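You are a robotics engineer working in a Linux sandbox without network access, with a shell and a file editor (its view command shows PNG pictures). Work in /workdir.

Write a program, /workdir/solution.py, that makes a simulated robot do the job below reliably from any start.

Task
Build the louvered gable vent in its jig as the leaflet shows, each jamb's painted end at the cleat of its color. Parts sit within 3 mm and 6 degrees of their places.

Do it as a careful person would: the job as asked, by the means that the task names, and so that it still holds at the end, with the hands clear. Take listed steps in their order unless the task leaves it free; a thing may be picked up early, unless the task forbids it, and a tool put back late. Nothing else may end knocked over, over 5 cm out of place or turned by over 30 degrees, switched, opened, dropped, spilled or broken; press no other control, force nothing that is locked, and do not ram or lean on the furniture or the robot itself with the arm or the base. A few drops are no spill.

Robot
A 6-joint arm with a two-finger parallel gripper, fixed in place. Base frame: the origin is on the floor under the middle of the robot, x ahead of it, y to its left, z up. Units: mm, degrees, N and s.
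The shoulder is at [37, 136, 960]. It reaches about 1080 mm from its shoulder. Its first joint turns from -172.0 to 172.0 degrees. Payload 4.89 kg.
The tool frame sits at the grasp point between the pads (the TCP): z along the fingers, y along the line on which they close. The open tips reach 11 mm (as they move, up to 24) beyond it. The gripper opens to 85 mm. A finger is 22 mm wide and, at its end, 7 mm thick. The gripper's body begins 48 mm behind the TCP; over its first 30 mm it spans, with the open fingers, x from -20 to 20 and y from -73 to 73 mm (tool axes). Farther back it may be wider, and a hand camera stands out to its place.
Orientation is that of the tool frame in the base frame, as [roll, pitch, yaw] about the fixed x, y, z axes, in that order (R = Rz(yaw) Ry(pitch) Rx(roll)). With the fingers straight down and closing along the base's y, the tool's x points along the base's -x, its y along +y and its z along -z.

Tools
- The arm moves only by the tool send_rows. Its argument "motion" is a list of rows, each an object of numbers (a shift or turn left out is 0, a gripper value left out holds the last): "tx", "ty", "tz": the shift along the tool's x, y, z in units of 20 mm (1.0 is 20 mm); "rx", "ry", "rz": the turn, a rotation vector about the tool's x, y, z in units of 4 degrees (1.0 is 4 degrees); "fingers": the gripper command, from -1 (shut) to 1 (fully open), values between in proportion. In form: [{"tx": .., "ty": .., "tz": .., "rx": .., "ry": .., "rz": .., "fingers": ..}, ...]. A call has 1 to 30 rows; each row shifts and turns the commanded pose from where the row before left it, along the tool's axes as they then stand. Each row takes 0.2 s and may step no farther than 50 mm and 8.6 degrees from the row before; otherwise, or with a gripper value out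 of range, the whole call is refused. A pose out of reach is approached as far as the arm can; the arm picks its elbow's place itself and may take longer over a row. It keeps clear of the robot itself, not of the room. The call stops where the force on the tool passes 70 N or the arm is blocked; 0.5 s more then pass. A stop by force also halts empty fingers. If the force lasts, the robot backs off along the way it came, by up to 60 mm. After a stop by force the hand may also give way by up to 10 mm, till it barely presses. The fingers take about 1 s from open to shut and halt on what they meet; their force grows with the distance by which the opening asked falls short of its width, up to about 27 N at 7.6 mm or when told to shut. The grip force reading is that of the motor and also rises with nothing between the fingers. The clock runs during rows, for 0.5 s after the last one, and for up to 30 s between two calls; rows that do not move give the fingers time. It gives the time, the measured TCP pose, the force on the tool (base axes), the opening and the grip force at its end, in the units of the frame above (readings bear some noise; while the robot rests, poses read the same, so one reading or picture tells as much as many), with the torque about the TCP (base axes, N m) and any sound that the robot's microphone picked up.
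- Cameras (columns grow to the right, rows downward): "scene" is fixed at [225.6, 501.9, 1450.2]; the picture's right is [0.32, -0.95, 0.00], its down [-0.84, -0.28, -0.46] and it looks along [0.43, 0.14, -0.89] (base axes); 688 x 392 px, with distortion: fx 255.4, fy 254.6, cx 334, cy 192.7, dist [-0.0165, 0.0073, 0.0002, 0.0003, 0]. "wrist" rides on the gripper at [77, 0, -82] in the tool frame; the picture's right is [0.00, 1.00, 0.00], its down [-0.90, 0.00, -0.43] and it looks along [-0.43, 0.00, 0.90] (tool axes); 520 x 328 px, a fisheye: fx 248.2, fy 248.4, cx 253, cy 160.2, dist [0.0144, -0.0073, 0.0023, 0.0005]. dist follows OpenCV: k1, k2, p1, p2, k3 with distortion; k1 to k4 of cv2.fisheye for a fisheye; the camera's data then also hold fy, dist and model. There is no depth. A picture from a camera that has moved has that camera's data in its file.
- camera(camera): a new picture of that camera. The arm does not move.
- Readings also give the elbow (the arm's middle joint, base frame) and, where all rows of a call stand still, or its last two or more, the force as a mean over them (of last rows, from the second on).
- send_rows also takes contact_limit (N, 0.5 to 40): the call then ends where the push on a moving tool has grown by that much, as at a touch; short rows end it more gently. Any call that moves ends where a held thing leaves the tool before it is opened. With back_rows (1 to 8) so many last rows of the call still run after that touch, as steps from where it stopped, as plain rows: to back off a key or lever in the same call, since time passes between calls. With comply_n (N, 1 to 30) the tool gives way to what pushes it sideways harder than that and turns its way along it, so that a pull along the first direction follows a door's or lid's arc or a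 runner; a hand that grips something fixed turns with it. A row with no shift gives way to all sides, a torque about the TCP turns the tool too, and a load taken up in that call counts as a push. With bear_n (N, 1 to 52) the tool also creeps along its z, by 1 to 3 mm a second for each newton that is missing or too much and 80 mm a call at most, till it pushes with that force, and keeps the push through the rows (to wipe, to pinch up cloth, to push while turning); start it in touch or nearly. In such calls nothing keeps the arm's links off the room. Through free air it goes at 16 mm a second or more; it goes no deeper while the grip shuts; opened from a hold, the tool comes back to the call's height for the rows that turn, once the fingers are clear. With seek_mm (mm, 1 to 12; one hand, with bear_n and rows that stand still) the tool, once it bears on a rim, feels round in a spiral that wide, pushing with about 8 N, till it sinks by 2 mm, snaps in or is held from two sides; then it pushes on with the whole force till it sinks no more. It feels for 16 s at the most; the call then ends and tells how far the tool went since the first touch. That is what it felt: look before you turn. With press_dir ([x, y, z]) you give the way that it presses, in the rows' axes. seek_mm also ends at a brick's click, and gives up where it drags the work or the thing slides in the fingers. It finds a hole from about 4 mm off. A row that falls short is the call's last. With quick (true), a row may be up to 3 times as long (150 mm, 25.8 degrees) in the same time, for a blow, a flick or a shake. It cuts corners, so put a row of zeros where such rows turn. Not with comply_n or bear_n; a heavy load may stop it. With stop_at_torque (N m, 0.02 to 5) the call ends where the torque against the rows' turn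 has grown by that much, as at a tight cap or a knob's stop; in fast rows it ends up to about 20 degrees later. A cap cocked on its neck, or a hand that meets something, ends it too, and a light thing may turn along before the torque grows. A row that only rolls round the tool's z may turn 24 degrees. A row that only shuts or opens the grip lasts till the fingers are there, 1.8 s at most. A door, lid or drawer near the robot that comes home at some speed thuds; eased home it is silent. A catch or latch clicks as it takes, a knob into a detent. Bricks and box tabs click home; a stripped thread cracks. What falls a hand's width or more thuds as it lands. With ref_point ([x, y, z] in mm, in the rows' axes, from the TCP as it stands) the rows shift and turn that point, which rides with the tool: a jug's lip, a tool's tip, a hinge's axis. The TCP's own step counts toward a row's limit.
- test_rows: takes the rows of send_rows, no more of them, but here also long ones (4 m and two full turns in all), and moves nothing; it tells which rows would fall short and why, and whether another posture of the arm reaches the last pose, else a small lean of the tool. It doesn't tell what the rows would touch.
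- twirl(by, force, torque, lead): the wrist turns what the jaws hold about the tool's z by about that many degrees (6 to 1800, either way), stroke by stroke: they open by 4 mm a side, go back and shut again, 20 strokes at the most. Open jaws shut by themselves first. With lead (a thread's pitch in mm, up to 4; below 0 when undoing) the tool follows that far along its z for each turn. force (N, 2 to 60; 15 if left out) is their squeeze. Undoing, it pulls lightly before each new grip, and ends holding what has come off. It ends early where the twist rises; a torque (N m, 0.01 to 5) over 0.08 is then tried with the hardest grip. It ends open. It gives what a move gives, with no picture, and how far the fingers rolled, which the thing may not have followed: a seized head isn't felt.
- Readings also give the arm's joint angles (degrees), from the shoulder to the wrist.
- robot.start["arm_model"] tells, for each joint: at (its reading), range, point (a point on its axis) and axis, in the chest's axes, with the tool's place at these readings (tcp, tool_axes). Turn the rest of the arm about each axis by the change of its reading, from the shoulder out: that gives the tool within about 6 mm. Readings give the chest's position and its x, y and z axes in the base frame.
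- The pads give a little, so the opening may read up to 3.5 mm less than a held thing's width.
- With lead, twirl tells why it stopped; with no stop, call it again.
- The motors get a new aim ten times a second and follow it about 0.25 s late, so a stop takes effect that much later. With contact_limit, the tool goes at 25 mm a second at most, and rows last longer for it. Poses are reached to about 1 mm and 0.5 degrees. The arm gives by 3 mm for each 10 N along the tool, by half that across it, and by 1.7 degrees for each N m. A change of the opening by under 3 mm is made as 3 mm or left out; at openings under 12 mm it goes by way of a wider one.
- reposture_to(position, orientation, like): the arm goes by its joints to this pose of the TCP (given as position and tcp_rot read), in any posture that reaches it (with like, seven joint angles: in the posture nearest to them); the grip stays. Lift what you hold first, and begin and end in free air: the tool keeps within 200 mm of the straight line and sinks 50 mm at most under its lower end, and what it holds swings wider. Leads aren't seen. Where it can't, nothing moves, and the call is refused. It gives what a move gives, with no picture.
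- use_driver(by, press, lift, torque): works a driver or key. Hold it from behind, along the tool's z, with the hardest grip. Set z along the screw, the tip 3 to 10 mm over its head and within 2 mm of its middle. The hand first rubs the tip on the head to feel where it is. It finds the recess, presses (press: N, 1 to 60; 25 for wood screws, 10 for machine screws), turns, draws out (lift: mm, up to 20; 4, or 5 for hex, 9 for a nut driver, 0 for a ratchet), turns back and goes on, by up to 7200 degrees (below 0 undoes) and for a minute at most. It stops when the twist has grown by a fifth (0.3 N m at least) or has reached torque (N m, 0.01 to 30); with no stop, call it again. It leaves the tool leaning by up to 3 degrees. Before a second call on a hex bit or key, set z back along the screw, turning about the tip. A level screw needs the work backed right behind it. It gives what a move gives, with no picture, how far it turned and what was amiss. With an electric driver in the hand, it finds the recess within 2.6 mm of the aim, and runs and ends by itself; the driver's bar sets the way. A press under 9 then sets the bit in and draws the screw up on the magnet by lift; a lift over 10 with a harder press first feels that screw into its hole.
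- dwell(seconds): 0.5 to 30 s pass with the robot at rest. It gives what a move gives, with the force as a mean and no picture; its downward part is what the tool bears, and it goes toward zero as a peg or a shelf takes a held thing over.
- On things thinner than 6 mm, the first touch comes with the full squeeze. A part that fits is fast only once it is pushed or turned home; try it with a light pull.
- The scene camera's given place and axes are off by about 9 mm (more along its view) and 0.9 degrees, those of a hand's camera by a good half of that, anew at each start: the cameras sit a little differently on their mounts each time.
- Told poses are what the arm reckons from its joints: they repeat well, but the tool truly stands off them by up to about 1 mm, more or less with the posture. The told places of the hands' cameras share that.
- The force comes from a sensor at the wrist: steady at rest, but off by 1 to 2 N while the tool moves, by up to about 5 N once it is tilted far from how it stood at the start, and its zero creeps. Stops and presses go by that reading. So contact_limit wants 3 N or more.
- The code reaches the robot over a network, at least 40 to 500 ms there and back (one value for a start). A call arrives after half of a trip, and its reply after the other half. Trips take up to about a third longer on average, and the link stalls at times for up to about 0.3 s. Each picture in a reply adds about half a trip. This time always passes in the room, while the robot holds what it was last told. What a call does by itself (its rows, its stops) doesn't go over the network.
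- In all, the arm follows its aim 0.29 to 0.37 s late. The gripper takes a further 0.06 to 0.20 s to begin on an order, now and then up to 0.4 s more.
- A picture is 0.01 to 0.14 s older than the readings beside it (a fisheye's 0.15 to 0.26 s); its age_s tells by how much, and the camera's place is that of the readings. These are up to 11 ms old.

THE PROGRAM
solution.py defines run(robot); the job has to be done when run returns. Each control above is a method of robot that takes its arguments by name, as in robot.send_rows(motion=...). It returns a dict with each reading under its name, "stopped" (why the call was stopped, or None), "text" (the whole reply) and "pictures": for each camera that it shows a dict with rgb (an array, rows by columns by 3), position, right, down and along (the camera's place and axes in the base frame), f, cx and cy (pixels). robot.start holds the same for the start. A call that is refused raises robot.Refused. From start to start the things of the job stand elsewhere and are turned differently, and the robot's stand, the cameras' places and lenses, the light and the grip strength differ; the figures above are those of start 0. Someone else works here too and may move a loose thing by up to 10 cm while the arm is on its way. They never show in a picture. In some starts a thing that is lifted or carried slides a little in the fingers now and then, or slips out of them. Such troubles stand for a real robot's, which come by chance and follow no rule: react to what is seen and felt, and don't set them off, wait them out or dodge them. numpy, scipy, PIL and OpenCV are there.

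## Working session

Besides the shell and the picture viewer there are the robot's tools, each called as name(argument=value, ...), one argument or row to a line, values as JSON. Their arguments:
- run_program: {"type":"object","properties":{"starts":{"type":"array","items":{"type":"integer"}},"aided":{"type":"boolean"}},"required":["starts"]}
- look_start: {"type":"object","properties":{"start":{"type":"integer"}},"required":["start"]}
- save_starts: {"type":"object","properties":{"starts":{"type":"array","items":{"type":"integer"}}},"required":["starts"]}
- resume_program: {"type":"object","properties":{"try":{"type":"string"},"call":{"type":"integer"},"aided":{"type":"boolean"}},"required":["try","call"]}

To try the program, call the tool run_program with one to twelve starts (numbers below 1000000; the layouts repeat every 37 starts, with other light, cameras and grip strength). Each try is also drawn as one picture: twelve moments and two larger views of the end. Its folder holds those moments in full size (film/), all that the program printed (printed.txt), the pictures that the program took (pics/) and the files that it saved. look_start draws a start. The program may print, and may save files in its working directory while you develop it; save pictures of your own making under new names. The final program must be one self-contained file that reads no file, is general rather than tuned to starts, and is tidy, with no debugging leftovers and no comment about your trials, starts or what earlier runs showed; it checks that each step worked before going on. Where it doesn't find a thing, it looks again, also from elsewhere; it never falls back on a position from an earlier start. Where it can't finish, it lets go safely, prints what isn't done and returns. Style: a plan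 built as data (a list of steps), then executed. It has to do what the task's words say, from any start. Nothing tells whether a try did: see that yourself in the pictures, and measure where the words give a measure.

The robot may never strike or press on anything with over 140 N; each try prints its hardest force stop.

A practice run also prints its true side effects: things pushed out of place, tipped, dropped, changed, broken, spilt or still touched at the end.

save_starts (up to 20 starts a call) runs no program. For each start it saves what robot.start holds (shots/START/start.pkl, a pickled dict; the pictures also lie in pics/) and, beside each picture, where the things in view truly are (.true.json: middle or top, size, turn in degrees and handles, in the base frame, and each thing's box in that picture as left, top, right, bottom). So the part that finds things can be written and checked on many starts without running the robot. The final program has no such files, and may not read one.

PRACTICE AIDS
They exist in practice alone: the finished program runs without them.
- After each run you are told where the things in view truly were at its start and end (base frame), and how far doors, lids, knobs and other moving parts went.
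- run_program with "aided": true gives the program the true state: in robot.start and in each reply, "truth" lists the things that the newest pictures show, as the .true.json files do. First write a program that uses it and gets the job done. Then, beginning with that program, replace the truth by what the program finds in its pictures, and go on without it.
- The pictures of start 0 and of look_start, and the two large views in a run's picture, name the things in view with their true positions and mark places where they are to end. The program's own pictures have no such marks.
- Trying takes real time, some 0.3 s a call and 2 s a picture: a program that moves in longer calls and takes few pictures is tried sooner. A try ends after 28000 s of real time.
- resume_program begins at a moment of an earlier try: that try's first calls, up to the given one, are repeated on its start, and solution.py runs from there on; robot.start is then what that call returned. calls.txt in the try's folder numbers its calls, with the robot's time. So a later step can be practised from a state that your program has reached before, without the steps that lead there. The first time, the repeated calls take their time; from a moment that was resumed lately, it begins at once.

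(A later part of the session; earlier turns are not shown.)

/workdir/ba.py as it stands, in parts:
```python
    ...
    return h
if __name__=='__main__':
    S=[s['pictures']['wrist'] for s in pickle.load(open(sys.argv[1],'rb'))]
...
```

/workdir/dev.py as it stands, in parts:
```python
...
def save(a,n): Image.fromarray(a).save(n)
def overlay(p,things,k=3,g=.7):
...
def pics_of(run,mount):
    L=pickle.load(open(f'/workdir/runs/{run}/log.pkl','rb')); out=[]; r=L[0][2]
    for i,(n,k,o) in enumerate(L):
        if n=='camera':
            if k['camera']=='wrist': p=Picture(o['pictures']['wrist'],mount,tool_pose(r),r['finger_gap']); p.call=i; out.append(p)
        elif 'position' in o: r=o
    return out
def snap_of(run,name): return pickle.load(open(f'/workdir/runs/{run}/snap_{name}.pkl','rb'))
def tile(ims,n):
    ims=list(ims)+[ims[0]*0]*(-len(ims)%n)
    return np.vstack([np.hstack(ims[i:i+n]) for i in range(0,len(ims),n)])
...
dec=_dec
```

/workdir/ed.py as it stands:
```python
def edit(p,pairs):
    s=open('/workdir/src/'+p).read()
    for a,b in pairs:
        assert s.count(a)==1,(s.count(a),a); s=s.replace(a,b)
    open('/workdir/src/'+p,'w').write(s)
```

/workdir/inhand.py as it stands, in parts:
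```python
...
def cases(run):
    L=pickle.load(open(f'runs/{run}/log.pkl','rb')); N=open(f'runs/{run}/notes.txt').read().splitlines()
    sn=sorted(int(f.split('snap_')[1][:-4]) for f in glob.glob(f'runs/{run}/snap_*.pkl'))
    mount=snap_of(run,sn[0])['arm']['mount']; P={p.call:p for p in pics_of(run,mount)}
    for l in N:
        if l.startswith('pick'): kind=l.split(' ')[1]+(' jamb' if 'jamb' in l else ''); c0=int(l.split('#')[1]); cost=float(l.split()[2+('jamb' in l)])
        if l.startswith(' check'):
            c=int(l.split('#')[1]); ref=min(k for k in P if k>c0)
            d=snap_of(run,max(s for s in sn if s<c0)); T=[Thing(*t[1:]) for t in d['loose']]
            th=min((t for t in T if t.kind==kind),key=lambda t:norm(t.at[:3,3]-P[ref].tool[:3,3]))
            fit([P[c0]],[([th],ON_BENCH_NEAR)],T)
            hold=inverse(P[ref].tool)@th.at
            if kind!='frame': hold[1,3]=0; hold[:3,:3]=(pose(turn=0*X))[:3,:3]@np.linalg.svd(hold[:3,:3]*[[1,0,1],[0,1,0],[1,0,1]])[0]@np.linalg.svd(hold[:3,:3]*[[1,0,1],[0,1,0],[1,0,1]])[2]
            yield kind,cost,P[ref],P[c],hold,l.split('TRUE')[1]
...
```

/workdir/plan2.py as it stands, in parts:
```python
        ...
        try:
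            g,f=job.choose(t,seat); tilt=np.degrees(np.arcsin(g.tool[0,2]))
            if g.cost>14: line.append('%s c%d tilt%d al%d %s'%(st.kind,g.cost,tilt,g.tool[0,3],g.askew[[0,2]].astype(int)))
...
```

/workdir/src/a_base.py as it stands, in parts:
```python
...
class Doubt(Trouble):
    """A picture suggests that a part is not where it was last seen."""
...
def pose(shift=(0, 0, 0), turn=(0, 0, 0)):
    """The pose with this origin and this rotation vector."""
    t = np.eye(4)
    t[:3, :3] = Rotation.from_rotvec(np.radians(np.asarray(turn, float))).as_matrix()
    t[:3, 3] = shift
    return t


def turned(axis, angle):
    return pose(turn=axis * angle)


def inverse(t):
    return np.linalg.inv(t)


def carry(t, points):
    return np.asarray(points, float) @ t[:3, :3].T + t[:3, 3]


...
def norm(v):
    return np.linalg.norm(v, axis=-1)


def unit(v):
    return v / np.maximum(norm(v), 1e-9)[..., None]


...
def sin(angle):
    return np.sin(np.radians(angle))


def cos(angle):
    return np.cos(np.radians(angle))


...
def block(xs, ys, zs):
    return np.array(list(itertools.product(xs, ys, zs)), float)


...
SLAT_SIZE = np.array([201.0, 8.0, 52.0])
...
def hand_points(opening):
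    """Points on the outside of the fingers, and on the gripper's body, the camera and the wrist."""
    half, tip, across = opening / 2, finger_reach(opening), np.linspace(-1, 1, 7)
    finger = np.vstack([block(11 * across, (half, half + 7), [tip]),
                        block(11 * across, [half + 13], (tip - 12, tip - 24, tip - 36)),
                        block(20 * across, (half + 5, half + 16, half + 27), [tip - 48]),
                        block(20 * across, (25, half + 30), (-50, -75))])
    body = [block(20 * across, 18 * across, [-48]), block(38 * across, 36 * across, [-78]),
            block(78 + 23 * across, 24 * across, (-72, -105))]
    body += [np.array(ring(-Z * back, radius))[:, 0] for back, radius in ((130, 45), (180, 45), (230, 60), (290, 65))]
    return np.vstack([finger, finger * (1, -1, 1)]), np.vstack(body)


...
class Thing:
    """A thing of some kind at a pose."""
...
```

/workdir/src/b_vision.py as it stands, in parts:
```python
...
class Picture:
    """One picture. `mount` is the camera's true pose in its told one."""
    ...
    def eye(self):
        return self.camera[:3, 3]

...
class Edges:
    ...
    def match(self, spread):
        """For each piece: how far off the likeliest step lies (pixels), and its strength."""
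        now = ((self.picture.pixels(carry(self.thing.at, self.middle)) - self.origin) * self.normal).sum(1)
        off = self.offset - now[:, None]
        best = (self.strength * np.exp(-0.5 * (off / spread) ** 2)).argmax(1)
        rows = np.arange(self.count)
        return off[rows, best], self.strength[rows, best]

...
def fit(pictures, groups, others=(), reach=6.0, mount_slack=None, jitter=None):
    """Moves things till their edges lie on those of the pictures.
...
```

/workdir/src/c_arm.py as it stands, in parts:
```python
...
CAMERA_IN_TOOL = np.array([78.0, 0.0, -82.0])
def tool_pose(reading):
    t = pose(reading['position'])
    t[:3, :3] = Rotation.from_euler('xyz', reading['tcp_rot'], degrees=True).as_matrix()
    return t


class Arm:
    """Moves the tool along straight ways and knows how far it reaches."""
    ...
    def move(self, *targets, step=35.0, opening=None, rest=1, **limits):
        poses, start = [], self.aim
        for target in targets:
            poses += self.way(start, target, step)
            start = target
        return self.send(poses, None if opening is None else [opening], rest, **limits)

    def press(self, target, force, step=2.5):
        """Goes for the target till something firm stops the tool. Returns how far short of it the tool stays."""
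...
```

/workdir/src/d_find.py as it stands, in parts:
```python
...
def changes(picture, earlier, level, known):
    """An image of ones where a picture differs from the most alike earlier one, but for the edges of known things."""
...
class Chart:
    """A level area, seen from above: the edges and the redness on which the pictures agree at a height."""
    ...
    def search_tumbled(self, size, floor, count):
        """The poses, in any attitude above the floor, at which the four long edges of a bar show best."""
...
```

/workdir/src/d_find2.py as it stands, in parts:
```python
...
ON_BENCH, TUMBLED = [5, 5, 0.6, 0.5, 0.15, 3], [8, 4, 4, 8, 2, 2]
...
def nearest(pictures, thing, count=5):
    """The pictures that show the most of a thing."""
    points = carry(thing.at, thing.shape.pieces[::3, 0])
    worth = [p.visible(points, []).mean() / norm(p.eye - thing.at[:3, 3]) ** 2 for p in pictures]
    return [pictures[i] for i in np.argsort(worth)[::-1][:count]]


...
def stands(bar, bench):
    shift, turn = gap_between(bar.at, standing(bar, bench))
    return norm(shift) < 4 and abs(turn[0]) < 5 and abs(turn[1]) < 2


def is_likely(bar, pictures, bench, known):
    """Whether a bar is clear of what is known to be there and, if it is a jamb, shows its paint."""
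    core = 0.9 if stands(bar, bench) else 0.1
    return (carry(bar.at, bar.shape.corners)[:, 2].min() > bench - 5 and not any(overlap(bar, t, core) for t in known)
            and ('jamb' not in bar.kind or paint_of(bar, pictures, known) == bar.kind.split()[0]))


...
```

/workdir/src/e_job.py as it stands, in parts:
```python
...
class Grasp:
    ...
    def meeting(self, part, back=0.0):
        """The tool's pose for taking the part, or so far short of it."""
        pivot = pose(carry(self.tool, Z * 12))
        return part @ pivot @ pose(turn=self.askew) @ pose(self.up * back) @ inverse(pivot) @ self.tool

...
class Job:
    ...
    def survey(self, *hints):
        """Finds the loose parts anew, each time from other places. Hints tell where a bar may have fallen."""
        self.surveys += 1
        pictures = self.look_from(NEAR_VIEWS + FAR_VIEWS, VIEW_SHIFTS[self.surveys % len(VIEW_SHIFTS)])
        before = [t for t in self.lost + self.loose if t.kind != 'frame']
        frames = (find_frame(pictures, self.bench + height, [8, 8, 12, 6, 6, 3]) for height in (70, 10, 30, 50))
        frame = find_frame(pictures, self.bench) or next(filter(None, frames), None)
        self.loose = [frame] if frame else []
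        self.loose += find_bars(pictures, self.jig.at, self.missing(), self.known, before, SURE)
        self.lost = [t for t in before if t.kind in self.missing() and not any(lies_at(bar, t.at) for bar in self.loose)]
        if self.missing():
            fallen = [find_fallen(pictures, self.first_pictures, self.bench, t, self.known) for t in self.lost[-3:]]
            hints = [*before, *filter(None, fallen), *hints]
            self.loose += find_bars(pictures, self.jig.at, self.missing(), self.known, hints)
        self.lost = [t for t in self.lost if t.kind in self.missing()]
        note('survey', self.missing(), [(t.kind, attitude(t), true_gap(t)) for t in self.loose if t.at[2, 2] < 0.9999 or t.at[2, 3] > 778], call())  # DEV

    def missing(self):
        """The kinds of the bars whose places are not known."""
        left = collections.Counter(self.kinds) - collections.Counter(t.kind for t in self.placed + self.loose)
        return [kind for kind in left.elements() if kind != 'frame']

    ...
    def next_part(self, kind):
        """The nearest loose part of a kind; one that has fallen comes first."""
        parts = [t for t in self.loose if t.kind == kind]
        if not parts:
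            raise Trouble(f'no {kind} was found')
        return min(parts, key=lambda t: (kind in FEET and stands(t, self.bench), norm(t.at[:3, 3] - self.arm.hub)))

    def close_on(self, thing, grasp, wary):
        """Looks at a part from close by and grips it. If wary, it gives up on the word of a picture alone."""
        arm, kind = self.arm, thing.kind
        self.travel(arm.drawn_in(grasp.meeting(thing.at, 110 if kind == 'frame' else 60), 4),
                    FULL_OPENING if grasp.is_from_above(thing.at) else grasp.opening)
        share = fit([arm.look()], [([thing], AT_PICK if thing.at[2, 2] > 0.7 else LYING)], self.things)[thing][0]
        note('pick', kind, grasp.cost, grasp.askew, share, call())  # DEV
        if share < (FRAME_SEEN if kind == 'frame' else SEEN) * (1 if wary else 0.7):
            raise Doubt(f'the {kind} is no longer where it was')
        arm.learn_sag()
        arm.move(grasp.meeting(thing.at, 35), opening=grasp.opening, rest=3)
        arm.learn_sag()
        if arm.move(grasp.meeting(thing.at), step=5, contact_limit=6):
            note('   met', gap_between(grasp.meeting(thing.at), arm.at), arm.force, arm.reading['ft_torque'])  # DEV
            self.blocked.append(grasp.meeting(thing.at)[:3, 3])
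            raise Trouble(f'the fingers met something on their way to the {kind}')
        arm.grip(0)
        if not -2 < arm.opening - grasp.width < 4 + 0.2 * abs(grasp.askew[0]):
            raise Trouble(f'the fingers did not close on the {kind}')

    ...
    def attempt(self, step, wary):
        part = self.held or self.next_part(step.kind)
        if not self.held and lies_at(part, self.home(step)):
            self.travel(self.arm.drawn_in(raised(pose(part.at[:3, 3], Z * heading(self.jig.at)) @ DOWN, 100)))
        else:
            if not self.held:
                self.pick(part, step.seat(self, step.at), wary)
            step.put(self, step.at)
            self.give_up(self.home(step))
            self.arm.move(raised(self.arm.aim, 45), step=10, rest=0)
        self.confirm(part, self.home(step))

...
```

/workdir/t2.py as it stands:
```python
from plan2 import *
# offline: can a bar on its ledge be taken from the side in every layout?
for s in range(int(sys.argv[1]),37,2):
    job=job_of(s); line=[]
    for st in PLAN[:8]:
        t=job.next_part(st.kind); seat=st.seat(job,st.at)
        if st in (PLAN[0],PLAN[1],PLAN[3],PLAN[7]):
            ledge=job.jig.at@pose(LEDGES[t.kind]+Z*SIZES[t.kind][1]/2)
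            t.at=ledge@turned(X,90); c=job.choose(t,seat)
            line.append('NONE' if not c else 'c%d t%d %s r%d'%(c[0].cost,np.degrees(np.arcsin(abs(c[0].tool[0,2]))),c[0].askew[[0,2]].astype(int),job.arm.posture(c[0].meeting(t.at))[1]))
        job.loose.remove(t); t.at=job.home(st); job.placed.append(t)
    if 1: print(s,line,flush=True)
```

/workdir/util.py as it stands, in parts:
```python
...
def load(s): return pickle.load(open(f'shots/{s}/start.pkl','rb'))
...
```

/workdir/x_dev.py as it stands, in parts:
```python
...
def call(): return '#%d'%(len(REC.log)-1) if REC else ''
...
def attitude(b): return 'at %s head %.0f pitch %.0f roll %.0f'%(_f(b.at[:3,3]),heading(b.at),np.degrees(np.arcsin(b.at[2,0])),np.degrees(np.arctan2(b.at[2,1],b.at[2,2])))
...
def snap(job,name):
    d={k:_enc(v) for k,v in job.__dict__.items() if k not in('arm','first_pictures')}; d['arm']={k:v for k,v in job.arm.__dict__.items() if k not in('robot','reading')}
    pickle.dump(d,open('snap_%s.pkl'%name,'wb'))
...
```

run_program(
  starts=[1,2,3,4],
  aided=true,
)

```text
start 1: the program ran to its end; ended at 1355 s after 506 calls; force stops 0; side effects: none; picture: runs/028_start1/film.png
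truly, at the start (base frame, mm): red tipped jamb middle [294.0, 627.0, 773.0], turned -57.0 degrees; blue tipped jamb middle [591.0, 453.0, 773.0], turned -52.0 degrees; louver slat middle [606.0, 217.0, 772.0], turned -36.0 degrees; louver slat middle [633.0, 255.0, 772.0], turned -36.0 degrees; louver slat middle [660.0, 292.0, 772.0], turned -36.0 degrees; louver slat middle [687.0, 329.0, 772.0], turned -36.0 degrees; thick frame rail middle [714.0, 367.0, 771.0], turned -36.0 degrees; thick frame rail middle [840.0, 457.0, 765.0], turned 141.0 degrees; face frame middle [181.0, 768.0, 747.0], turned 53.0 degrees; slat stand middle [674.0, 311.0, 751.0], turned -36.0 degrees; red test cap middle [839.0, 7.0, 752.0], turned -133.0 degrees
truly, at the end (base frame, mm): red tipped jamb middle [372.0, 615.0, 785.0], turned -43.0 degrees; blue tipped jamb middle [521.0, 477.0, 785.0], turned -43.0 degrees; louver slat middle [410.0, 506.0, 781.0], turned 137.0 degrees; louver slat middle [435.0, 532.0, 781.0], turned -43.0 degrees; louver slat middle [463.0, 563.0, 812.0], turned -43.0 degrees; louver slat middle [688.0, 328.0, 772.0], turned -35.0 degrees; thick frame rail middle [385.0, 478.0, 783.0], turned -43.0 degrees; thick frame rail middle [510.0, 613.0, 783.0], turned -43.0 degrees; face frame middle [181.0, 768.0, 747.0], turned 53.0 degrees; slat stand middle [673.0, 311.0, 751.0], turned -36.0 degrees; red test cap middle [839.0, 7.0, 752.0], turned -133.0 degrees
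red tipped jamb: the arm stopped in row 1: the held thing left the tool; the commanded pose is now the measured one
blue tipped jamb: the arm stopped in row 1: the held thing left the tool; the commanded pose is now the measured one
rail at the bare ends: the arm stopped in row 1: the held thing left the tool; the commanded pose is now the measured one
first slat: the arm stopped in row 1: the held thing left the tool; the commanded pose is now the measured one
third slat: the arm stopped in row 1: the held thing left the tool; the commanded pose is now the measured one
third slat: the slat is no longer where it was
third slat: the slat missed a groove
Stopped: given up after 3 attempts.
Not done: third slat, fourth slat, face frame.

start 2: the program ran to its end; ended at 1397 s after 564 calls; force stops 0; side effects: none; picture: runs/028_start2/film.png
truly, at the start (base frame, mm): red tipped jamb middle [497.0, 627.0, 773.0], turned -47.0 degrees; blue tipped jamb middle [821.0, 522.0, 773.0], turned -146.0 degrees; louver slat middle [703.0, 207.0, 772.0], turned -42.0 degrees; louver slat middle [734.0, 241.0, 772.0], turned -42.0 degrees; louver slat middle [765.0, 275.0, 772.0], turned -42.0 degrees; louver slat middle [796.0, 309.0, 772.0], turned -42.0 degrees; thick frame rail middle [826.0, 343.0, 771.0], turned -42.0 degrees; thick frame rail middle [995.0, 375.0, 765.0], turned -44.0 degrees; face frame middle [405.0, 804.0, 747.0], turned -130.0 degrees
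truly, at the end (base frame, mm): red tipped jamb middle [531.0, 590.0, 785.0], turned -46.0 degrees; blue tipped jamb middle [672.0, 445.0, 785.0], turned -46.0 degrees; louver slat middle [562.0, 479.0, 781.0], turned -46.0 degrees; louver slat middle [588.0, 504.0, 781.0], turned -46.0 degrees; louver slat middle [615.0, 529.0, 781.0], turned 134.0 degrees; louver slat middle [639.0, 555.0, 781.0], turned 134.0 degrees; thick frame rail middle [536.0, 453.0, 783.0], turned -46.0 degrees; thick frame rail middle [668.0, 582.0, 783.0], turned -46.0 degrees; face frame middle [601.0, 517.0, 815.0], turned 134.0 degrees; slat stand middle [780.0, 292.0, 751.0], turned -42.0 degrees
blue tipped jamb: the arm stopped in row 1: the held thing left the tool; the commanded pose is now the measured one
rail at the bare ends: the arm stopped in row 1: the held thing left the tool; the commanded pose is now the measured one
first slat: the arm stopped in row 1: the held thing left the tool; the commanded pose is now the measured one
second slat: the arm stopped in row 1: the held thing left the tool; the commanded pose is now the measured one
third slat: the arm stopped in row 1: the held thing left the tool; the commanded pose is now the measured one
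fourth slat: the arm stopped in row 1: the held thing left the tool; the commanded pose is now the measured one
face frame: the arm stopped in row 1: the held thing left the tool; the commanded pose is now the measured one
The vent is built.

start 3: the program ran to its end; ended at 1657 s after 653 calls; force stops 0; side effects: none; picture: runs/028_start3/film.png
truly, at the start (base frame, mm): red tipped jamb middle [288.0, 619.0, 773.0], turned -47.0 degrees; blue tipped jamb middle [645.0, 480.0, 773.0], turned -44.0 degrees; louver slat middle [597.0, 209.0, 772.0], turned -50.0 degrees; louver slat middle [632.0, 239.0, 772.0], turned -50.0 degrees; louver slat middle [668.0, 268.0, 772.0], turned -50.0 degrees; louver slat middle [703.0, 298.0, 772.0], turned -50.0 degrees; thick frame rail middle [818.0, 431.0, 765.0], turned 137.0 degrees; thick frame rail middle [773.0, 357.0, 771.0], turned -50.0 degrees; face frame middle [219.0, 794.0, 747.0], turned -51.0 degrees; slat stand middle [685.0, 283.0, 751.0], turned -50.0 degrees; red test cap middle [822.0, -2.0, 752.0], turned -134.0 degrees
truly, at the end (base frame, mm): red tipped jamb middle [367.0, 616.0, 785.0], turned -44.0 degrees; blue tipped jamb middle [513.0, 475.0, 785.0], turned -44.0 degrees; louver slat middle [477.0, 584.0, 781.0], turned 136.0 degrees; louver slat middle [403.0, 505.0, 781.0], turned -44.0 degrees; louver slat middle [427.0, 532.0, 781.0], turned 136.0 degrees; louver slat middle [453.0, 557.0, 781.0], turned -44.0 degrees; thick frame rail middle [504.0, 611.0, 783.0], turned -44.0 degrees; face frame middle [440.0, 545.0, 815.0], turned -44.0 degrees; slat stand middle [705.0, 299.0, 751.0], turned -51.0 degrees
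red tipped jamb: the arm stopped in row 1: the held thing left the tool; the commanded pose is now the measured one
rail at the bare ends: the arm stopped in row 1: the held thing left the tool; the commanded pose is now the measured one
first slat: the arm stopped in row 1: the held thing left the tool; the commanded pose is now the measured one
first slat: the fingers did not close on the slat
second slat: the arm stopped in row 1: the held thing left the tool; the commanded pose is now the measured one
second slat: the slat is no longer where it was
fourth slat: no slat was found
fourth slat: the arm stopped in row 1: the held thing left the tool; the commanded pose is now the measured one
face frame: the arm stopped in row 1: the held thing left the tool; the commanded pose is now the measured one
The vent is built.

start 4: the program ran to its end; ended at 387 s after 135 calls; force stops 0; side effects: none; picture: runs/028_start4/film.png
truly, at the start (base frame, mm): red tipped jamb middle [357.0, 672.0, 773.0], turned 148.0 degrees; blue tipped jamb middle [551.0, 413.0, 773.0], turned -40.0 degrees; louver slat middle [668.0, 224.0, 772.0], turned -27.0 degrees; louver slat middle [689.0, 265.0, 772.0], turned -27.0 degrees; louver slat middle [710.0, 306.0, 772.0], turned -27.0 degrees; louver slat middle [731.0, 347.0, 772.0], turned -27.0 degrees; thick frame rail middle [752.0, 388.0, 771.0], turned -27.0 degrees; thick frame rail middle [872.0, 516.0, 765.0], turned 160.0 degrees; face frame middle [215.0, 783.0, 747.0], turned -40.0 degrees; slat stand middle [721.0, 327.0, 751.0], turned -27.0 degrees
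truly, at the end (base frame, mm): red tipped jamb middle [407.0, 437.0, 777.0], turned 141.0 degrees; blue tipped jamb middle [551.0, 413.0, 773.0], turned -40.0 degrees; louver slat middle [668.0, 224.0, 772.0], turned -27.0 degrees; louver slat middle [689.0, 265.0, 772.0], turned -27.0 degrees; louver slat middle [710.0, 306.0, 772.0], turned -27.0 degrees; louver slat middle [731.0, 347.0, 772.0], turned -27.0 degrees; thick frame rail middle [752.0, 388.0, 771.0], turned -27.0 degrees; thick frame rail middle [872.0, 516.0, 765.0], turned 160.0 degrees; face frame middle [214.0, 783.0, 747.0], turned -40.0 degrees
red tipped jamb: the arm stopped in row 1: the held thing left the tool; the commanded pose is now the measured one
red tipped jamb: the fingers met something on their way to the red jamb
red tipped jamb: the fingers met something on their way to the red jamb
Stopped: given up after 3 attempts.
The hand could not be taken clear: the arm fell short of its aim.
Not done: red tipped jamb, blue tipped jamb, rail at the painted ends, rail at the bare ends, first slat, second slat, third slat, fourth slat, face frame.
```

```bash
cd /workdir && cat > nt.sh <<'E'
#!/bin/sh
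# only the recovery episodes
for r in "$@"; do echo "== $r"; awk '/^DROP|^TROUBLE/{on=1} on{print} /^ placed/{on=0}' runs/$r/notes.txt | grep -v "touch\|bring\|^ check\|   pat\|   end\|held thing left\|   found .* True\|   lower" | sed 's/(0.00 0.00 0.00) //' | cut -c1-230; done
E
chmod +x nt.sh; ./nt.sh 028_start1 028_start3 028_start4
```

```text
== 028_start1
DROP red jamb (388.0 556.4 905.3) 27.5
   found red jamb 0.93 False
survey () ((red jamb at (435.0 538.3 767.2) head 39 pitch 0 roll 90 TRUE (0.26 -5.19 4.42) tilt 90)) #64
pick red jamb 14.4 1.00 #66
   laid 0.90 (0.99 39.9) (0.86 -0.44 0.11) TRUE (-1.71 -4.10 4.92) tilt 90 #75
pick red jamb 95.5 (-20.0 0.00 0.00) 0.96 #77
   lifted 0.57 -1.73 18.2
 settle 2.84 (0.70 0.10 1.30)
 placed (0.83 61.6) (-100.8 -0.39 28.0) TRUE (0.07 -0.48 -0.48) tilt 0 #108
DROP blue jamb (616.6 473.6 819.5) 0.00
survey () () #147
pick blue jamb 13.2 0.87 #150
   lifted 0.79 0.55 17.9
 settle 0.02 (-0.20 0.10 1.00)
 placed (0.88 61.9) (101.1 0.39 28.0) TRUE (0.56 -0.42 0.22) tilt 0 #172
DROP rail (843.3 434.8 916.9) 20.1
   found rail 0.92 False
survey () ((rail at (865.9 484.0 746.8) head 133 pitch -0 roll -87 TRUE (-0.90 -0.15 2.04) tilt 90)) #241
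pick rail 39.7 (-8.00 0.00 0.00) 0.90 #244
   laid 0.96 (0.86 43.4) (0.19 0.59 0.16) TRUE (0.68 0.47 0.16) tilt 90 #254
pick rail 69.2 (-16.0 0.00 0.00) 0.85 #256
   lifted 0.98 2.55 15.2
 settle -4.25 (-1.60 -0.30 1.60)
  enter ((-0.49 0.02 -0.11) (-0.49 -0.15 0.59)) (-0.94 -2.23 1.20) (0.16 -0.15 0.05)
  enter ((-0.88 -0.20 0.26) (-0.88 -0.37 0.61)) (-0.95 -2.51 0.60) (0.20 -0.04 0.07)
  enter ((-0.78 -0.59 -0.02) (-0.78 -0.40 -0.03)) (-1.29 -2.14 -0.40) (0.25 -0.04 0.19)
 placed (0.99 35.0) (0.45 92.8 31.0) TRUE (0.45 0.50 0.62) tilt 0 #287
DROP slat (480.2 466.1 918.7) 0.00
   found slat 0.87 False
survey () ((slat at (472.0 510.7 794.5) head 138 pitch -20 roll -88 TRUE (-0.00 -0.51 -0.24) tilt 90)) #326
pick slat 23.7 0.94 #328
   laid 2.57 (0.88 43.4) (-0.84 -0.17 -0.07) TRUE (0.42 0.68 -0.45) tilt 90 #339
pick slat 69.2 (-16.0 0.00 0.00) 0.88 #341
   lifted 0.78 -2.63 8.00
 settle -3.42 (-1.20 -1.00 1.20)
  lean 22 ((-0.15 -0.59 0.63) (-0.15 0.17 0.90)) (-1.15 -2.29 0.30) (0.34 -0.11 0.26)
 placed (0.75 46.2) (-0.59 -54.8 29.1) TRUE (0.52 0.12 0.01) tilt 36 #373
DROP slat (476.6 542.3 864.7) -30.6
   found slat 0.68 False
survey () ((slat at (426.4 562.4 835.6) head 137 pitch 0 roll -7 TRUE (-28.1 -22.3 -26.1) tilt 90)) #445
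pick slat 9.40 0.52 #447
TROUBLE the slat is no longer where it was #447 85.1
survey (slat) () #475
pick slat 9.40 0.97 #477
   lifted 0.92 -0.54 8.00
 settle 8.13 (0.50 0.70 -0.20)
  enter ((0.17 0.43 1.18) (0.16 0.40 2.93)) (-1.37 1.04 4.50) (-0.24 -0.39 -0.03)
  enter ((-0.70 0.45 1.27) (-0.71 0.41 2.68)) (-1.12 0.32 3.70) (-0.12 -0.24 -0.02)
  enter ((0.05 0.41 3.00) (0.05 0.39 2.65)) (0.14 1.62 4.20) (0.03 -0.02 -0.03)
  enter ((0.28 0.21 2.90) (0.28 0.18 2.55)) (1.79 0.42 5.10) (-0.06 0.02 -0.01)
TROUBLE the slat missed a groove #497 8.00
== 028_start3
DROP red jamb (263.4 596.0 826.3) 0.00
survey () () #62
pick red jamb 13.2 0.80 #64
   lifted 0.75 0.40 18.0
 settle 0.07 (-1.00 -0.70 0.70)
 placed (0.78 99.5) (-101.5 0.15 28.0) TRUE (0.91 -0.33 -0.66) tilt 0 #86
DROP rail (469.0 541.9 897.9) 14.8
   found rail 0.79 False
survey () ((rail at (480.3 587.2 816.3) head 137 pitch 0 roll -91 TRUE (0.02 1.30 -1.07) tilt 90)) #183
pick rail 15.9 0.70 #185
   laid 0.60 (0.67 43.0) (0.95 0.52 -0.98) TRUE (0.84 -0.75 -0.72) tilt 90 #196
pick rail 57.2 (-12.0 0.00 0.00) 0.78 #198
   lifted 0.74 4.09 15.2
 settle 1.69 (-0.90 -0.20 -0.10)
 placed (0.82 36.5) (-0.82 92.7 31.0) TRUE (1.10 0.90 -0.45) tilt 0 #227
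DROP slat (582.0 226.7 920.0) -26.7
   found slat 0.85 False
survey () ((slat at (610.7 221.9 769.8) head 130 pitch -0 roll 72 TRUE (0.69 0.85 1.26) tilt 72)) #268
pick slat 81.3 (-24.0 0.00 0.00) 0.77 #271
TROUBLE the fingers did not close on the slat #274 14.3
survey (slat) () #303
pick slat 9.40 0.75 #306
   lifted 0.89 5.34 8.10
 settle -0.14 (-0.40 0.00 0.60)
 placed (0.59 45.0) (-0.93 -54.8 28.8) TRUE (0.75 0.38 -0.56) tilt 36 #333
DROP slat (670.7 302.2 920.5) 28.6
   found slat 0.79 False
   found slat 0.58 False
survey () ((slat at (646.4 256.5 774.6) head 130 pitch -0 roll -69 TRUE (0.78 1.04 -1.86) tilt 73) (slat at (611.6 222.9 764.7) head 130 pitch 0 roll 73 TRUE (0.98 -5.01 20.3) tilt 90)) #373
pick slat 35.4 0.54 #376
TROUBLE the slat is no longer where it was #376 85.2
   found slat 0.74 False
survey (slat) ((slat at (646.0 256.7 775.0) head 130 pitch -0 roll -70 TRUE (0.41 1.37 -2.17) tilt 73)) #405
pick slat 23.7 0.78 #408
   laid 2.53 (0.96 43.0) (1.28 0.37 0.32) TRUE (-0.87 -0.63 -1.09) tilt 90 #419
pick slat 57.2 (-12.0 0.00 0.00) 0.67 #421
   lifted 0.63 1.34 8.10
 settle 2.60 (-1.10 -0.20 0.60)
 placed (0.82 45.7) (-0.74 -19.5 28.7) TRUE (0.28 0.90 -0.01) tilt 144 #451
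TROUBLE no slat was found #481 84.9
   found slat 0.83 False
survey () ((slat at (626.8 235.6 766.0) head 129 pitch -0 roll 91 TRUE (0.94 -0.01 1.00) tilt 90)) #509
pick slat 23.7 0.88 #512
DROP slat (579.6 279.7 888.7) -22.3
   found slat 0.83 False
survey () ((slat at (578.9 301.3 764.5) head 149 pitch -11 roll -86 TRUE (0.35 0.43 -0.74) tilt 94)) #547
pick slat 23.7 0.79 #550
   laid 0.68 (0.94 43.1) (1.25 0.54 -0.70) TRUE (-0.56 -0.94 -1.23) tilt 90 #560
pick slat 57.2 (-12.0 0.00 0.00) 0.56 #562
   lifted 0.70 1.88 8.10
 settle 3.87 (-1.70 -0.80 0.70)
  enter ((-0.19 -0.24 0.45) (-0.19 -0.55 -0.25)) (-2.08 -1.73 0.70) (0.20 -0.03 0.04)
  enter ((0.27 0.33 -0.63) (0.26 -0.16 0.07)) (-1.46 -2.09 -0.31) (0.27 -0.08 0.11)
 placed (0.83 45.0) (0.11 52.7 28.1) TRUE (-0.44 0.30 1.04) tilt 36 #592
DROP frame (361.3 618.6 848.3) 0.00
survey () ((frame at (440.0 544.7 816.3) head 136 pitch -0 roll 0 TRUE (0.22 -0.27 -1.34) tilt 0)) #639
 placed (0.87 131.7) (0.40 -0.91 63.5) TRUE (0.12 0.33 -1.11) tilt 0 #650
== 028_start4
DROP red jamb (380.6 687.4 923.2) -14.7
   found red jamb 0.88 False
survey () ((red jamb at (398.5 651.6 770.9) head -80 pitch 6 roll -66 TRUE (-0.98 5.40 2.70) tilt 68)) #66
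pick red jamb 14.4 0.84 #68
   laid 1.03 (0.79 127.4) (0.51 -0.15 -0.26) TRUE (-0.60 5.12 4.40) tilt 90 #79
pick red jamb 88.2 (12.0 0.00 -9.00) 0.81 #82
   met ((10.9 0.03 -13.1) (-0.21 0.24 -0.09)) (-1.20 1.20 0.80) (0.08 -0.03 -0.15)
TROUBLE the fingers met something on their way to the red jamb #84 39.2
   found red jamb 0.85 False
survey () ((red jamb at (408.3 442.0 777.2) head 141 pitch -0 roll -91 TRUE (-0.73 5.14 4.58) tilt 90)) #112
pick red jamb 14.4 0.84 #115
   laid 1.45 (0.79 127.5) (-0.84 -0.15 -0.78) TRUE (-0.62 5.11 5.08) tilt 90 #125
pick red jamb 94.2 (12.0 0.00 -9.00) 0.84 #128
   met ((7.04 -1.19 -8.98) (-0.51 -0.10 -0.22)) (-2.40 -0.20 3.30) (0.06 0.13 -0.01)
TROUBLE the fingers met something on their way to the red jamb #130 38.8
: [203.9, 272.0, 1253.0]
out of reach, approached as far as the arm can: row 10 (row 10: the arm would meet the robot's body; short by 5.0 mm and 0.0 degrees)
joints allow a turn about the tool's z of
```

```bash
cd /workdir && ls runs/028_start4/pics | tail -32 | tr '\n' ' '; cat > cases.py <<'E'
from dev import *
def case(run,call,kind,near_xyz):
    d=snap_of(run,str(call)); P=pics_of(run,d['arm']['mount'])
    first=P[:12]; now=[p for p in P if p.call<=call][-12:]
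    known=[dec(d['jig'])]+dec(d['placed'])+[t for t in dec(d['loose']) if t.kind=='frame' or stands(t,740)]
    return first,now,known,Thing(kind,pose(near_xyz))
E
cat > t3.py <<'E'
from cases import *
first,now,known,last=case('028_start1',445,'slat',(476,542,850))
b=Thing('slat',pose((463,563,812),Z*-43)@turned(X,90)); near=nearest(now,last,7)
for reach in (6,3): print(fit(near,[([b],TUMBLED)],known,reach)[b])
masks={p: changes(p, first, 740, known[1:]) for p in near}
chart = Chart(near, pose((*last.at[:2, 3], 0)), (230, 230), masks)
for at in chart.search_tumbled(SLAT_SIZE,740,12): print(attitude(Thing('rail',at)))
print('true',attitude(b), is_likely(b,near,740,known))
ims=[overlay(p,[b],k=1) for p in near[:3]]+[(p.data['rgb']*(.3+.7*masks[p][...,None])).astype(np.uint8) for p in near[:3]]
P=pics_of('028_start4',np.eye(4)); ims+=[p.data['rgb'] for p in P if p.call in (82,85,131)]
save(tile(ims,3),'v.png')
E
OMP_NUM_THREADS=1 python t3.py
```

```text
111_wrist.json 111_wrist.png 114_wrist.json 114_wrist.png 116_wrist.json 116_wrist.png 118_wrist.json 118_wrist.png 120_wrist.json 120_wrist.png 123_wrist.json 123_wrist.png 125_wrist.json 125_wrist.png 127_wrist.json 127_wrist.png 129_wrist.json 129_wrist.png 132_wrist.json 132_wrist.png 134_wrist.json 134_wrist.png 138_wrist.json 138_wrist.png 149_wrist.json 149_wrist.png 152_wrist.json 152_wrist.png 155_wrist.json 155_wrist.png 156_scene.json 156_scene.png (np.float64(0.7909220680879221), np.float64(171.94547149317398))
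(np.float64(0.8280747357739996), np.float64(195.09639962284814))
at (493.9 606.7 810.0) head 138 pitch 0 roll 90
at (473.9 554.6 855.0) head 138 pitch -3 roll 90
at (386.1 636.4 745.0) head 48 pitch 0 roll 100
at (509.1 590.7 810.0) head 136 pitch 0 roll 90
at (457.7 566.5 750.0) head 138 pitch -6 roll 90
at (503.5 660.9 835.0) head 132 pitch 3 roll 80
at (458.6 567.2 850.0) head 136 pitch 6 roll 90
at (473.9 554.6 850.0) head 138 pitch 6 roll 90
at (459.1 568.0 855.0) head 138 pitch -9 roll 90
at (457.7 566.5 760.0) head 138 pitch 9 roll 90
at (460.4 569.5 805.0) head 138 pitch 0 roll 60
at (479.1 590.3 790.0) head 138 pitch 0 roll 0
true at (463.8 562.3 812.0) head -43 pitch 0 roll 88 True
```

View /workdir/v.png

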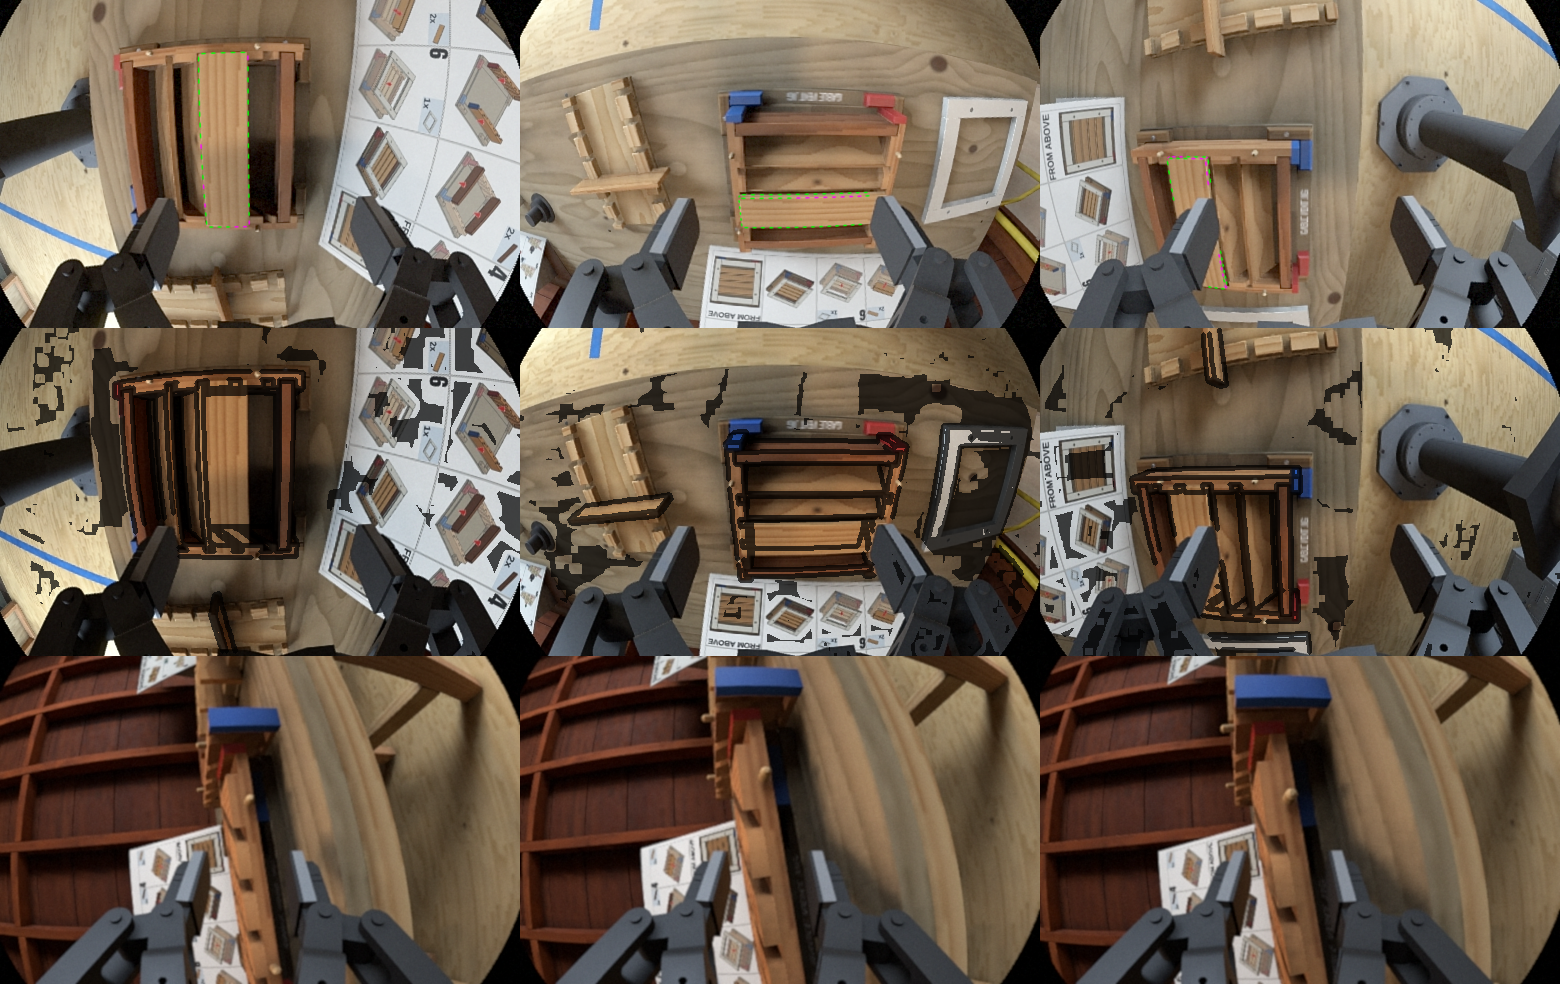

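```bash
cd /workdir && cat > t3.py <<'E'
from dev import *
L=pickle.load(open('runs/028_start4/log.pkl','rb')); d=snap_of('028_start4','66'); jig=dec(d['jig'])
class R: start=L[0][2]
self=Arm(R)
for c in (83,84,129,130):
    o=L[c][2]; print(c,o['time'],o['force'],o['ft_torque'],o['joint angles'],o['stopped'],o.get('sound'))
    tool=tool_pose(o)
    x, z = tool[:3, 0], tool[:3, 2]
    wrist = tool[:3, 3] - self.hand_length * z - self.hub
    swing = np.arctan2(wrist[1], wrist[0]) - np.arcsin(min(1, self.aside / norm(wrist[:2])))
    across = np.array([-np.sin(swing), np.cos(swing), 0])
    crank = unit(np.cross(z, across))
    J=lambda p: carry(inverse(jig.at),p).round()
    print('   tcp',J(tool[:3,3]),'cam',J(carry(tool,CAMERA_IN_TOOL)),'wrist',J(wrist+self.hub),'w1',J(wrist-self.crank*crank+self.hub),'end',J(wrist-self.crank*crank-self.aside*across+self.hub))
    f,b=(carry(inverse(jig.at)@tool,p) for p in hand_points(o['finger_gap'])); print('   lowest',f[f[:,2].argmin()],b[b[:,2].argmin()])
print(L[84][2]['text'][:900])
E
OMP_NUM_THREADS=1 python t3.py
```

```text
83 253.1 [-1.1, -0.5, 0.0] [0.07, -0.04, 0.04] [56.0, 65.3, 0.0, 127.5, 262.4, 133.9, -76.8] None None
   tcp [  17. -186.   36.] cam [  25. -296.   58.] wrist [-136. -363.   97.] w1 [-133. -398.    3.] end [   1. -386.    3.]
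   lowest [ -21.27 -201.21   -2.99] [ -66.38 -225.68   20.02]
84 255.0 [-1.2, 1.2, 0.8] [0.08, -0.03, -0.15] [55.7, 65.2, 0.0, 125.1, 259.5, 133.5, -76.2] stopped in row 7: the force on the tool changed by as much as was asked; the commanded pose now lies on the row's line, as far along as the tool got None
   tcp [  17. -168.   32.] cam [  25. -279.   54.] wrist [-136. -345.   94.] w1 [-133. -381.    0.] end [   1. -370.    0.]
   lowest [ -21.58 -183.53   -7.1 ] [ -66.57 -207.91   16.26]
129 378.5 [-2.1, -0.1, 0.4] [0.05, -0.03, -0.04] [52.4, 65.8, 0.0, 128.7, 265.3, 129.6, -78.5] None None
   tcp [  35. -186.   36.] cam [  44. -296.   58.] wrist [-115. -365.   97.] w1 [-114. -398.    3.] end [  20. -395.    3.]
   lowest [  -3.66 -201.62   -3.24] [ -48.3  -226.82   19.92]
130 380.5 [-2.4, -0.2, 3.3] [0.06, 0.13, -0.01] [52.5, 65.2, 0.0, 125.6, 260.9, 129.6, -78.0] stopped in row 7: the force on the tool changed by as much as was asked; the commanded pose now lies on the row's line, as far along as the tool got None
   tcp [  33. -162.   32.] cam [  43. -273.   54.] wrist [-116. -342.   95.] w1 [-115. -376.    1.] end [  19. -372.    1.]
   lowest [  -5.02 -178.54   -6.71] [ -49.61 -203.6    16.71]
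time: 255.0
position: [377.3, 407.3, 783.6]
tcp_rot: [-104.9, -0.9, -79.5]
force: [-1.2, 1.2, 0.8]
ft_torque: [0.08, -0.03, -0.15]
finger_gap: 39.2
finger_force: 0.0
joint angles: [55.7, 65.2, 0.0, 125.1, 259.5, 133.5, -76.2]
elbow: [271.9, 323.1, 1138.0]
joints allow a turn about the tool's z of: [250.0, -90.0]
chest position: [-0.1, 0.2, 960.0]
chest axes: [[1.0, 0.0, 0.0], [0.0, 1.0, 0.0], [0.0, 0.0, 1.0]]
stopped in row 7: the force on the tool changed by as much as was asked; the commanded pose now lies on the row's line, as far along as the tool got
```

```bash
cd /workdir && cat > t4.py <<'E'
from ed import edit
edit('a_base.py',[
("""                        block(20 * across, (25, half + 30), (-50, -75))])
""","""                        block(20 * across, (25, half + 30), (-50, -75)),
                        block(14 * across, [64 + half / 5], np.add((-58, -70), -half / 2))])
""")])
edit('e_job.py',[
("""        if arm.move(grasp.meeting(thing.at), step=5, contact_limit=6):
""","""        if arm.press(grasp.meeting(thing.at), 6, step=5) > 2.5:
"""),
("""        self.surveys += 1
""","""        snap(self, 'before%s' % call()[1:])  # DEV
        self.surveys += 1
"""),
("""        part = self.held or self.next_part(step.kind)
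""","""        if wary and self.missing() and not self.held:
            raise Doubt(f'a {self.missing()[0]} is not to be seen')
        part = self.held or self.next_part(step.kind)
""")])
E
python t4.py; sed -i 's/g,f=job.choose(t,seat);/g,f=job.choose(t,seat) or (_ for _ in ()).throw(Trouble());/' plan2.py; (OMP_NUM_THREADS=1 python t2.py 0 > o0.txt &  OMP_NUM_THREADS=1 python t2.py 1 > o1.txt; wait); sort -n o0.txt o1.txt | grep "NONE\|c1[0-9][0-9]"; OMP_NUM_THREADS=1 python plan2.py | cut -c1-200
```

```text
1 ['c101 t14 [-24   0] r95', 'c101 t14 [-24   0] r95', 'c57 t29 [-12   0] r-86', 'c57 t29 [-12   0] r-86']
3 ['c101 t14 [-24   0] r96', 'c101 t14 [-24   0] r96', 'c57 t29 [-12   0] r-85', 'c57 t29 [-12   0] r-85']
4 ['c101 t14 [-24   0] r89', 'c101 t14 [-24   0] r89', 'c45 t40 [-8  0] r-88', 'c45 t40 [-8  0] r-88']
5 ['c101 t14 [-24   0] r90', 'c101 t14 [-24   0] r90', 'c51 t40 [-8  0] r-88', 'c51 t40 [-8  0] r-88']
6 ['c107 t14 [-24   0] r88', 'c107 t14 [-24   0] r88', 'c55 t45 [-8  0] r-89', 'c57 t40 [-12   0] r-88']
8 ['c101 t14 [-24   0] r92', 'c101 t14 [-24   0] r92', 'c69 t29 [-16   0] r-87', 'c69 t29 [-16   0] r-87']
9 ['c121 t40 [-32   0] r14', 'c109 t29 [-28   0] r-96', 'c61 t45 [-12   0] r-88', 'c61 t45 [-12   0] r-88']
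13 ['c156 t45 [-28   5] r6', 'c112 t40 [-24  -5] r-77', 'c81 t29 [-20   0] r-87', 'c81 t29 [-20   0] r-87']
14 ['c156 t45 [-28   5] r6', 'c112 t40 [-24  -5] r-77', 'c81 t29 [-20   0] r-87', 'c81 t29 [-20   0] r-87']
17 ['c122 t45 [-28   5] r-9', 'c122 t45 [-28  -5] r-80', 'c81 t40 [-20   0] r-87', 'c81 t40 [-20   0] r-87']
19 ['c101 t14 [-24   0] r92', 'c101 t14 [-24   0] r92', 'c57 t29 [-12   0] r-87', 'c69 t29 [-16   0] r-87']
23 ['c101 t14 [-24   0] r97', 'c101 t14 [-24   0] r97', 'c57 t29 [-12   0] r-84', 'c57 t29 [-12   0] r-84']
24 ['c101 t14 [-24   0] r92', 'c94 t19 [-24   0] r-92', 'c57 t29 [-12   0] r-88', 'c57 t29 [-12   0] r-88']
26 ['c101 t14 [-24   0] r90', 'c94 t19 [-24   0] r-94', 'c48 t40 [-4 -5] r-81', 'c48 t40 [-4 -5] r-81']
29 ['c119 t14 [-28   0] r88', 'c109 t29 [-28   0] r-94', 'c57 t40 [-12   0] r-88', 'c57 t40 [-12   0] r-88']
33 ['c85 t0 [-24   0] r81', 'c85 t0 [-24   0] r-101', 'NONE', 'c21 t29 [0 0] r-90']
34 ['c146 t14 [-28   9] r94', 'c146 t14 [-28   9] r94', 'c79 t14 [-16   0] r98', 'c79 t14 [-16   0] r98']
36 ['c121 t40 [-32   0] r27', 'c109 t29 [-28   0] r-91', 'c60 t40 [-8 -5] r-80', 'c60 t40 [-8 -5] r-80']
0 rail c39 tilt40 al3 [4 0]
1 PAT face frame
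2 blue jamb c25 tilt0 al33 [4 0]; rail c67 tilt14 al-66 [12  0]
4 red jamb c40 tilt0 al-33 [-4  5]; rail c21 tilt-29 al-3 [0 0]
6 red jamb c40 tilt0 al-33 [0 9]; rail c21 tilt-29 al-3 [0 0]
7 rail c18 tilt19 al13 [0 0]
9 red jamb c28 tilt0 al-33 [ 0 -5]
10 rail c57 tilt0 al23 [-16   0]
13 PAT face frame
18 red jamb c40 tilt0 al-33 [ 0 -9]; blue jamb c19 tilt0 al-48 [0 0]
20 rail c33 tilt0 al23 [8 0]; rail c33 tilt-40 al11 [-4  0]
21 rail c57 tilt0 al23 [16  0]
25 blue jamb c25 tilt-29 al-13 [0 0]
26 rail c33 tilt0 al-23 [8 0]
31 rail c18 tilt19 al13 [0 0]
32 rail c21 tilt0 al23 [4 0]
33 rail NONE spare -115; slat c21 tilt40 al-11 [0 0]; PAT fourth slat
35 rail c115 tilt14 al-66 [-28   0]
```

```bash
cd /workdir && cat > cases.py <<'E'
# collects the surveys of aided runs in which a bar had fallen: cases/RUN_CALL.pkl
from dev import *
import re,os
NAME={'louver slat':'slat','thick frame rail':'rail','red tipped jamb':'red jamb','blue tipped jamb':'blue jamb'}
def collect(run):
    if not os.path.exists(f'runs/{run}/log.pkl'): return
    L=pickle.load(open(f'runs/{run}/log.pkl','rb')); last=None
    for line in open(f'runs/{run}/notes.txt'):
        m=re.match(r'DROP (.*) \((\S+) (\S+) (\S+)\)',line)
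        if m: last=[float(x) for x in m.groups()[1:]]
        if line.startswith('survey') and last:
            c=int(line.rsplit('#',1)[1])
            if not os.path.exists(f'runs/{run}/snap_{c}.pkl'): continue
            d=snap_of(run,str(c)); P=pics_of(run,d['arm']['mount']); now=[p for p in P if p.call<=c][-12:]
            truth={}
            for p in now:
                tr=L[p.call][2]['truth']; tr=tr['things'] if isinstance(tr,dict) else tr
                for t in tr:
                    if t['name'] in NAME: truth[tuple(np.round(np.array(t['centre'])/1))]=t
            known=[dec(d['jig'])]+dec(d['placed'])+[t for t in dec(d['loose']) if t.kind=='frame' or stands(t,740)]
            lost=[t for t in truth.values() if min(norm(np.array(t['centre'])-k.at[:3,3]) for k in known[1:])>7]
            if lost and all(norm(np.subtract(t['centre'],lost[0]['centre']))<5 for t in lost):
                t=lost[0]; where=last if norm(np.subtract(last,t['centre'])[:2])<110 else t['centre']
                pk=lambda p:(p.data,p.tool,L[p.call-1][2]['finger_gap'])
                pickle.dump(dict(first=[pk(p) for p in P[:12]],now=[pk(p) for p in now],mount=d['arm']['mount'],known=[(k.kind,k.at) for k in known],kind=NAME[t['name']],last=where,true=t['centre'],tilt=t.get('tilt')),open(f'cases/{run}_{c}.pkl','wb'))
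                print(run,c,t['name'],t['centre'],t.get('tilt'))
def load(f):
    d=pickle.load(open(f,'rb')); mk=lambda l:[Picture(a,d['mount'],b,c) for a,b,c in l]
    return mk(d['first']),mk(d['now']),[Thing(*k) for k in d['known']],Thing(d['kind'],pose(d['last'])),np.array(d['true']),d['tilt']
if __name__=='__main__':
    os.makedirs('cases',exist_ok=True)
    for r in sys.argv[1:]: collect(os.path.basename(r))
E
OMP_NUM_THREADS=1 python cases.py runs/02[678]_*; ls -la runs/028*/log.pkl
```

```text
026_start4 72 red tipped jamb [412.0, 595.0, 767.0] 90
026_start4 117 red tipped jamb [406.0, 437.0, 777.0] 90
026_start4 152 red tipped jamb [406.0, 437.0, 777.0] 90
027_start1 64 red tipped jamb [443.0, 534.0, 767.0] 90
027_start1 109 red tipped jamb [375.0, 439.0, 777.0] 90
027_start1 267 thick frame rail [394.0, 485.0, 815.0] 90
027_start2 90 blue tipped jamb [673.0, 462.0, 776.0] 77
027_start2 137 blue tipped jamb [524.0, 416.0, 777.0] 90
027_start3 149 blue tipped jamb [513.0, 475.0, 785.0] 0
027_start3 177 blue tipped jamb [513.0, 475.0, 785.0] 0
027_start4 66 red tipped jamb [350.0, 686.0, 763.0] 89
028_start1 64 red tipped jamb [438.0, 535.0, 767.0] 90
028_start1 241 thick frame rail [865.0, 482.0, 747.0] 90
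028_start1 326 louver slat [472.0, 511.0, 795.0] 90
028_start1 445 louver slat [464.0, 562.0, 812.0] 90
028_start1 475 louver slat [464.0, 562.0, 812.0] 90
028_start2 90 blue tipped jamb [646.0, 477.0, 791.0] 0
028_start2 223 louver slat [694.0, 315.0, 802.0] 18
028_start2 359 louver slat [699.0, 345.0, 788.0] 90
028_start2 443 louver slat [647.0, 561.0, 812.0] 90
028_start3 183 thick frame rail [481.0, 588.0, 815.0] 90
028_start3 268 louver slat [611.0, 223.0, 771.0] 72
028_start3 303 louver slat [626.0, 235.0, 766.0] 90
028_start3 509 louver slat [627.0, 237.0, 766.0] 90
028_start3 547 louver slat [579.0, 302.0, 764.0] 94
028_start4 66 red tipped jamb [403.0, 653.0, 772.0] 68
028_start4 112 red tipped jamb [406.0, 438.0, 777.0] 90
-rw-r--r-- 1 agent agent  84657747 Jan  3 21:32 runs/028_start1/log.pkl
-rw-r--r-- 1 agent agent  89948408 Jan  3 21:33 runs/028_start2/log.pkl
-rw-r--r-- 1 agent agent 110798251 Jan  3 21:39 runs/028_start3/log.pkl
-rw-r--r-- 1 agent agent  29553971 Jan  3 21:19 runs/028_start4/log.pkl
```

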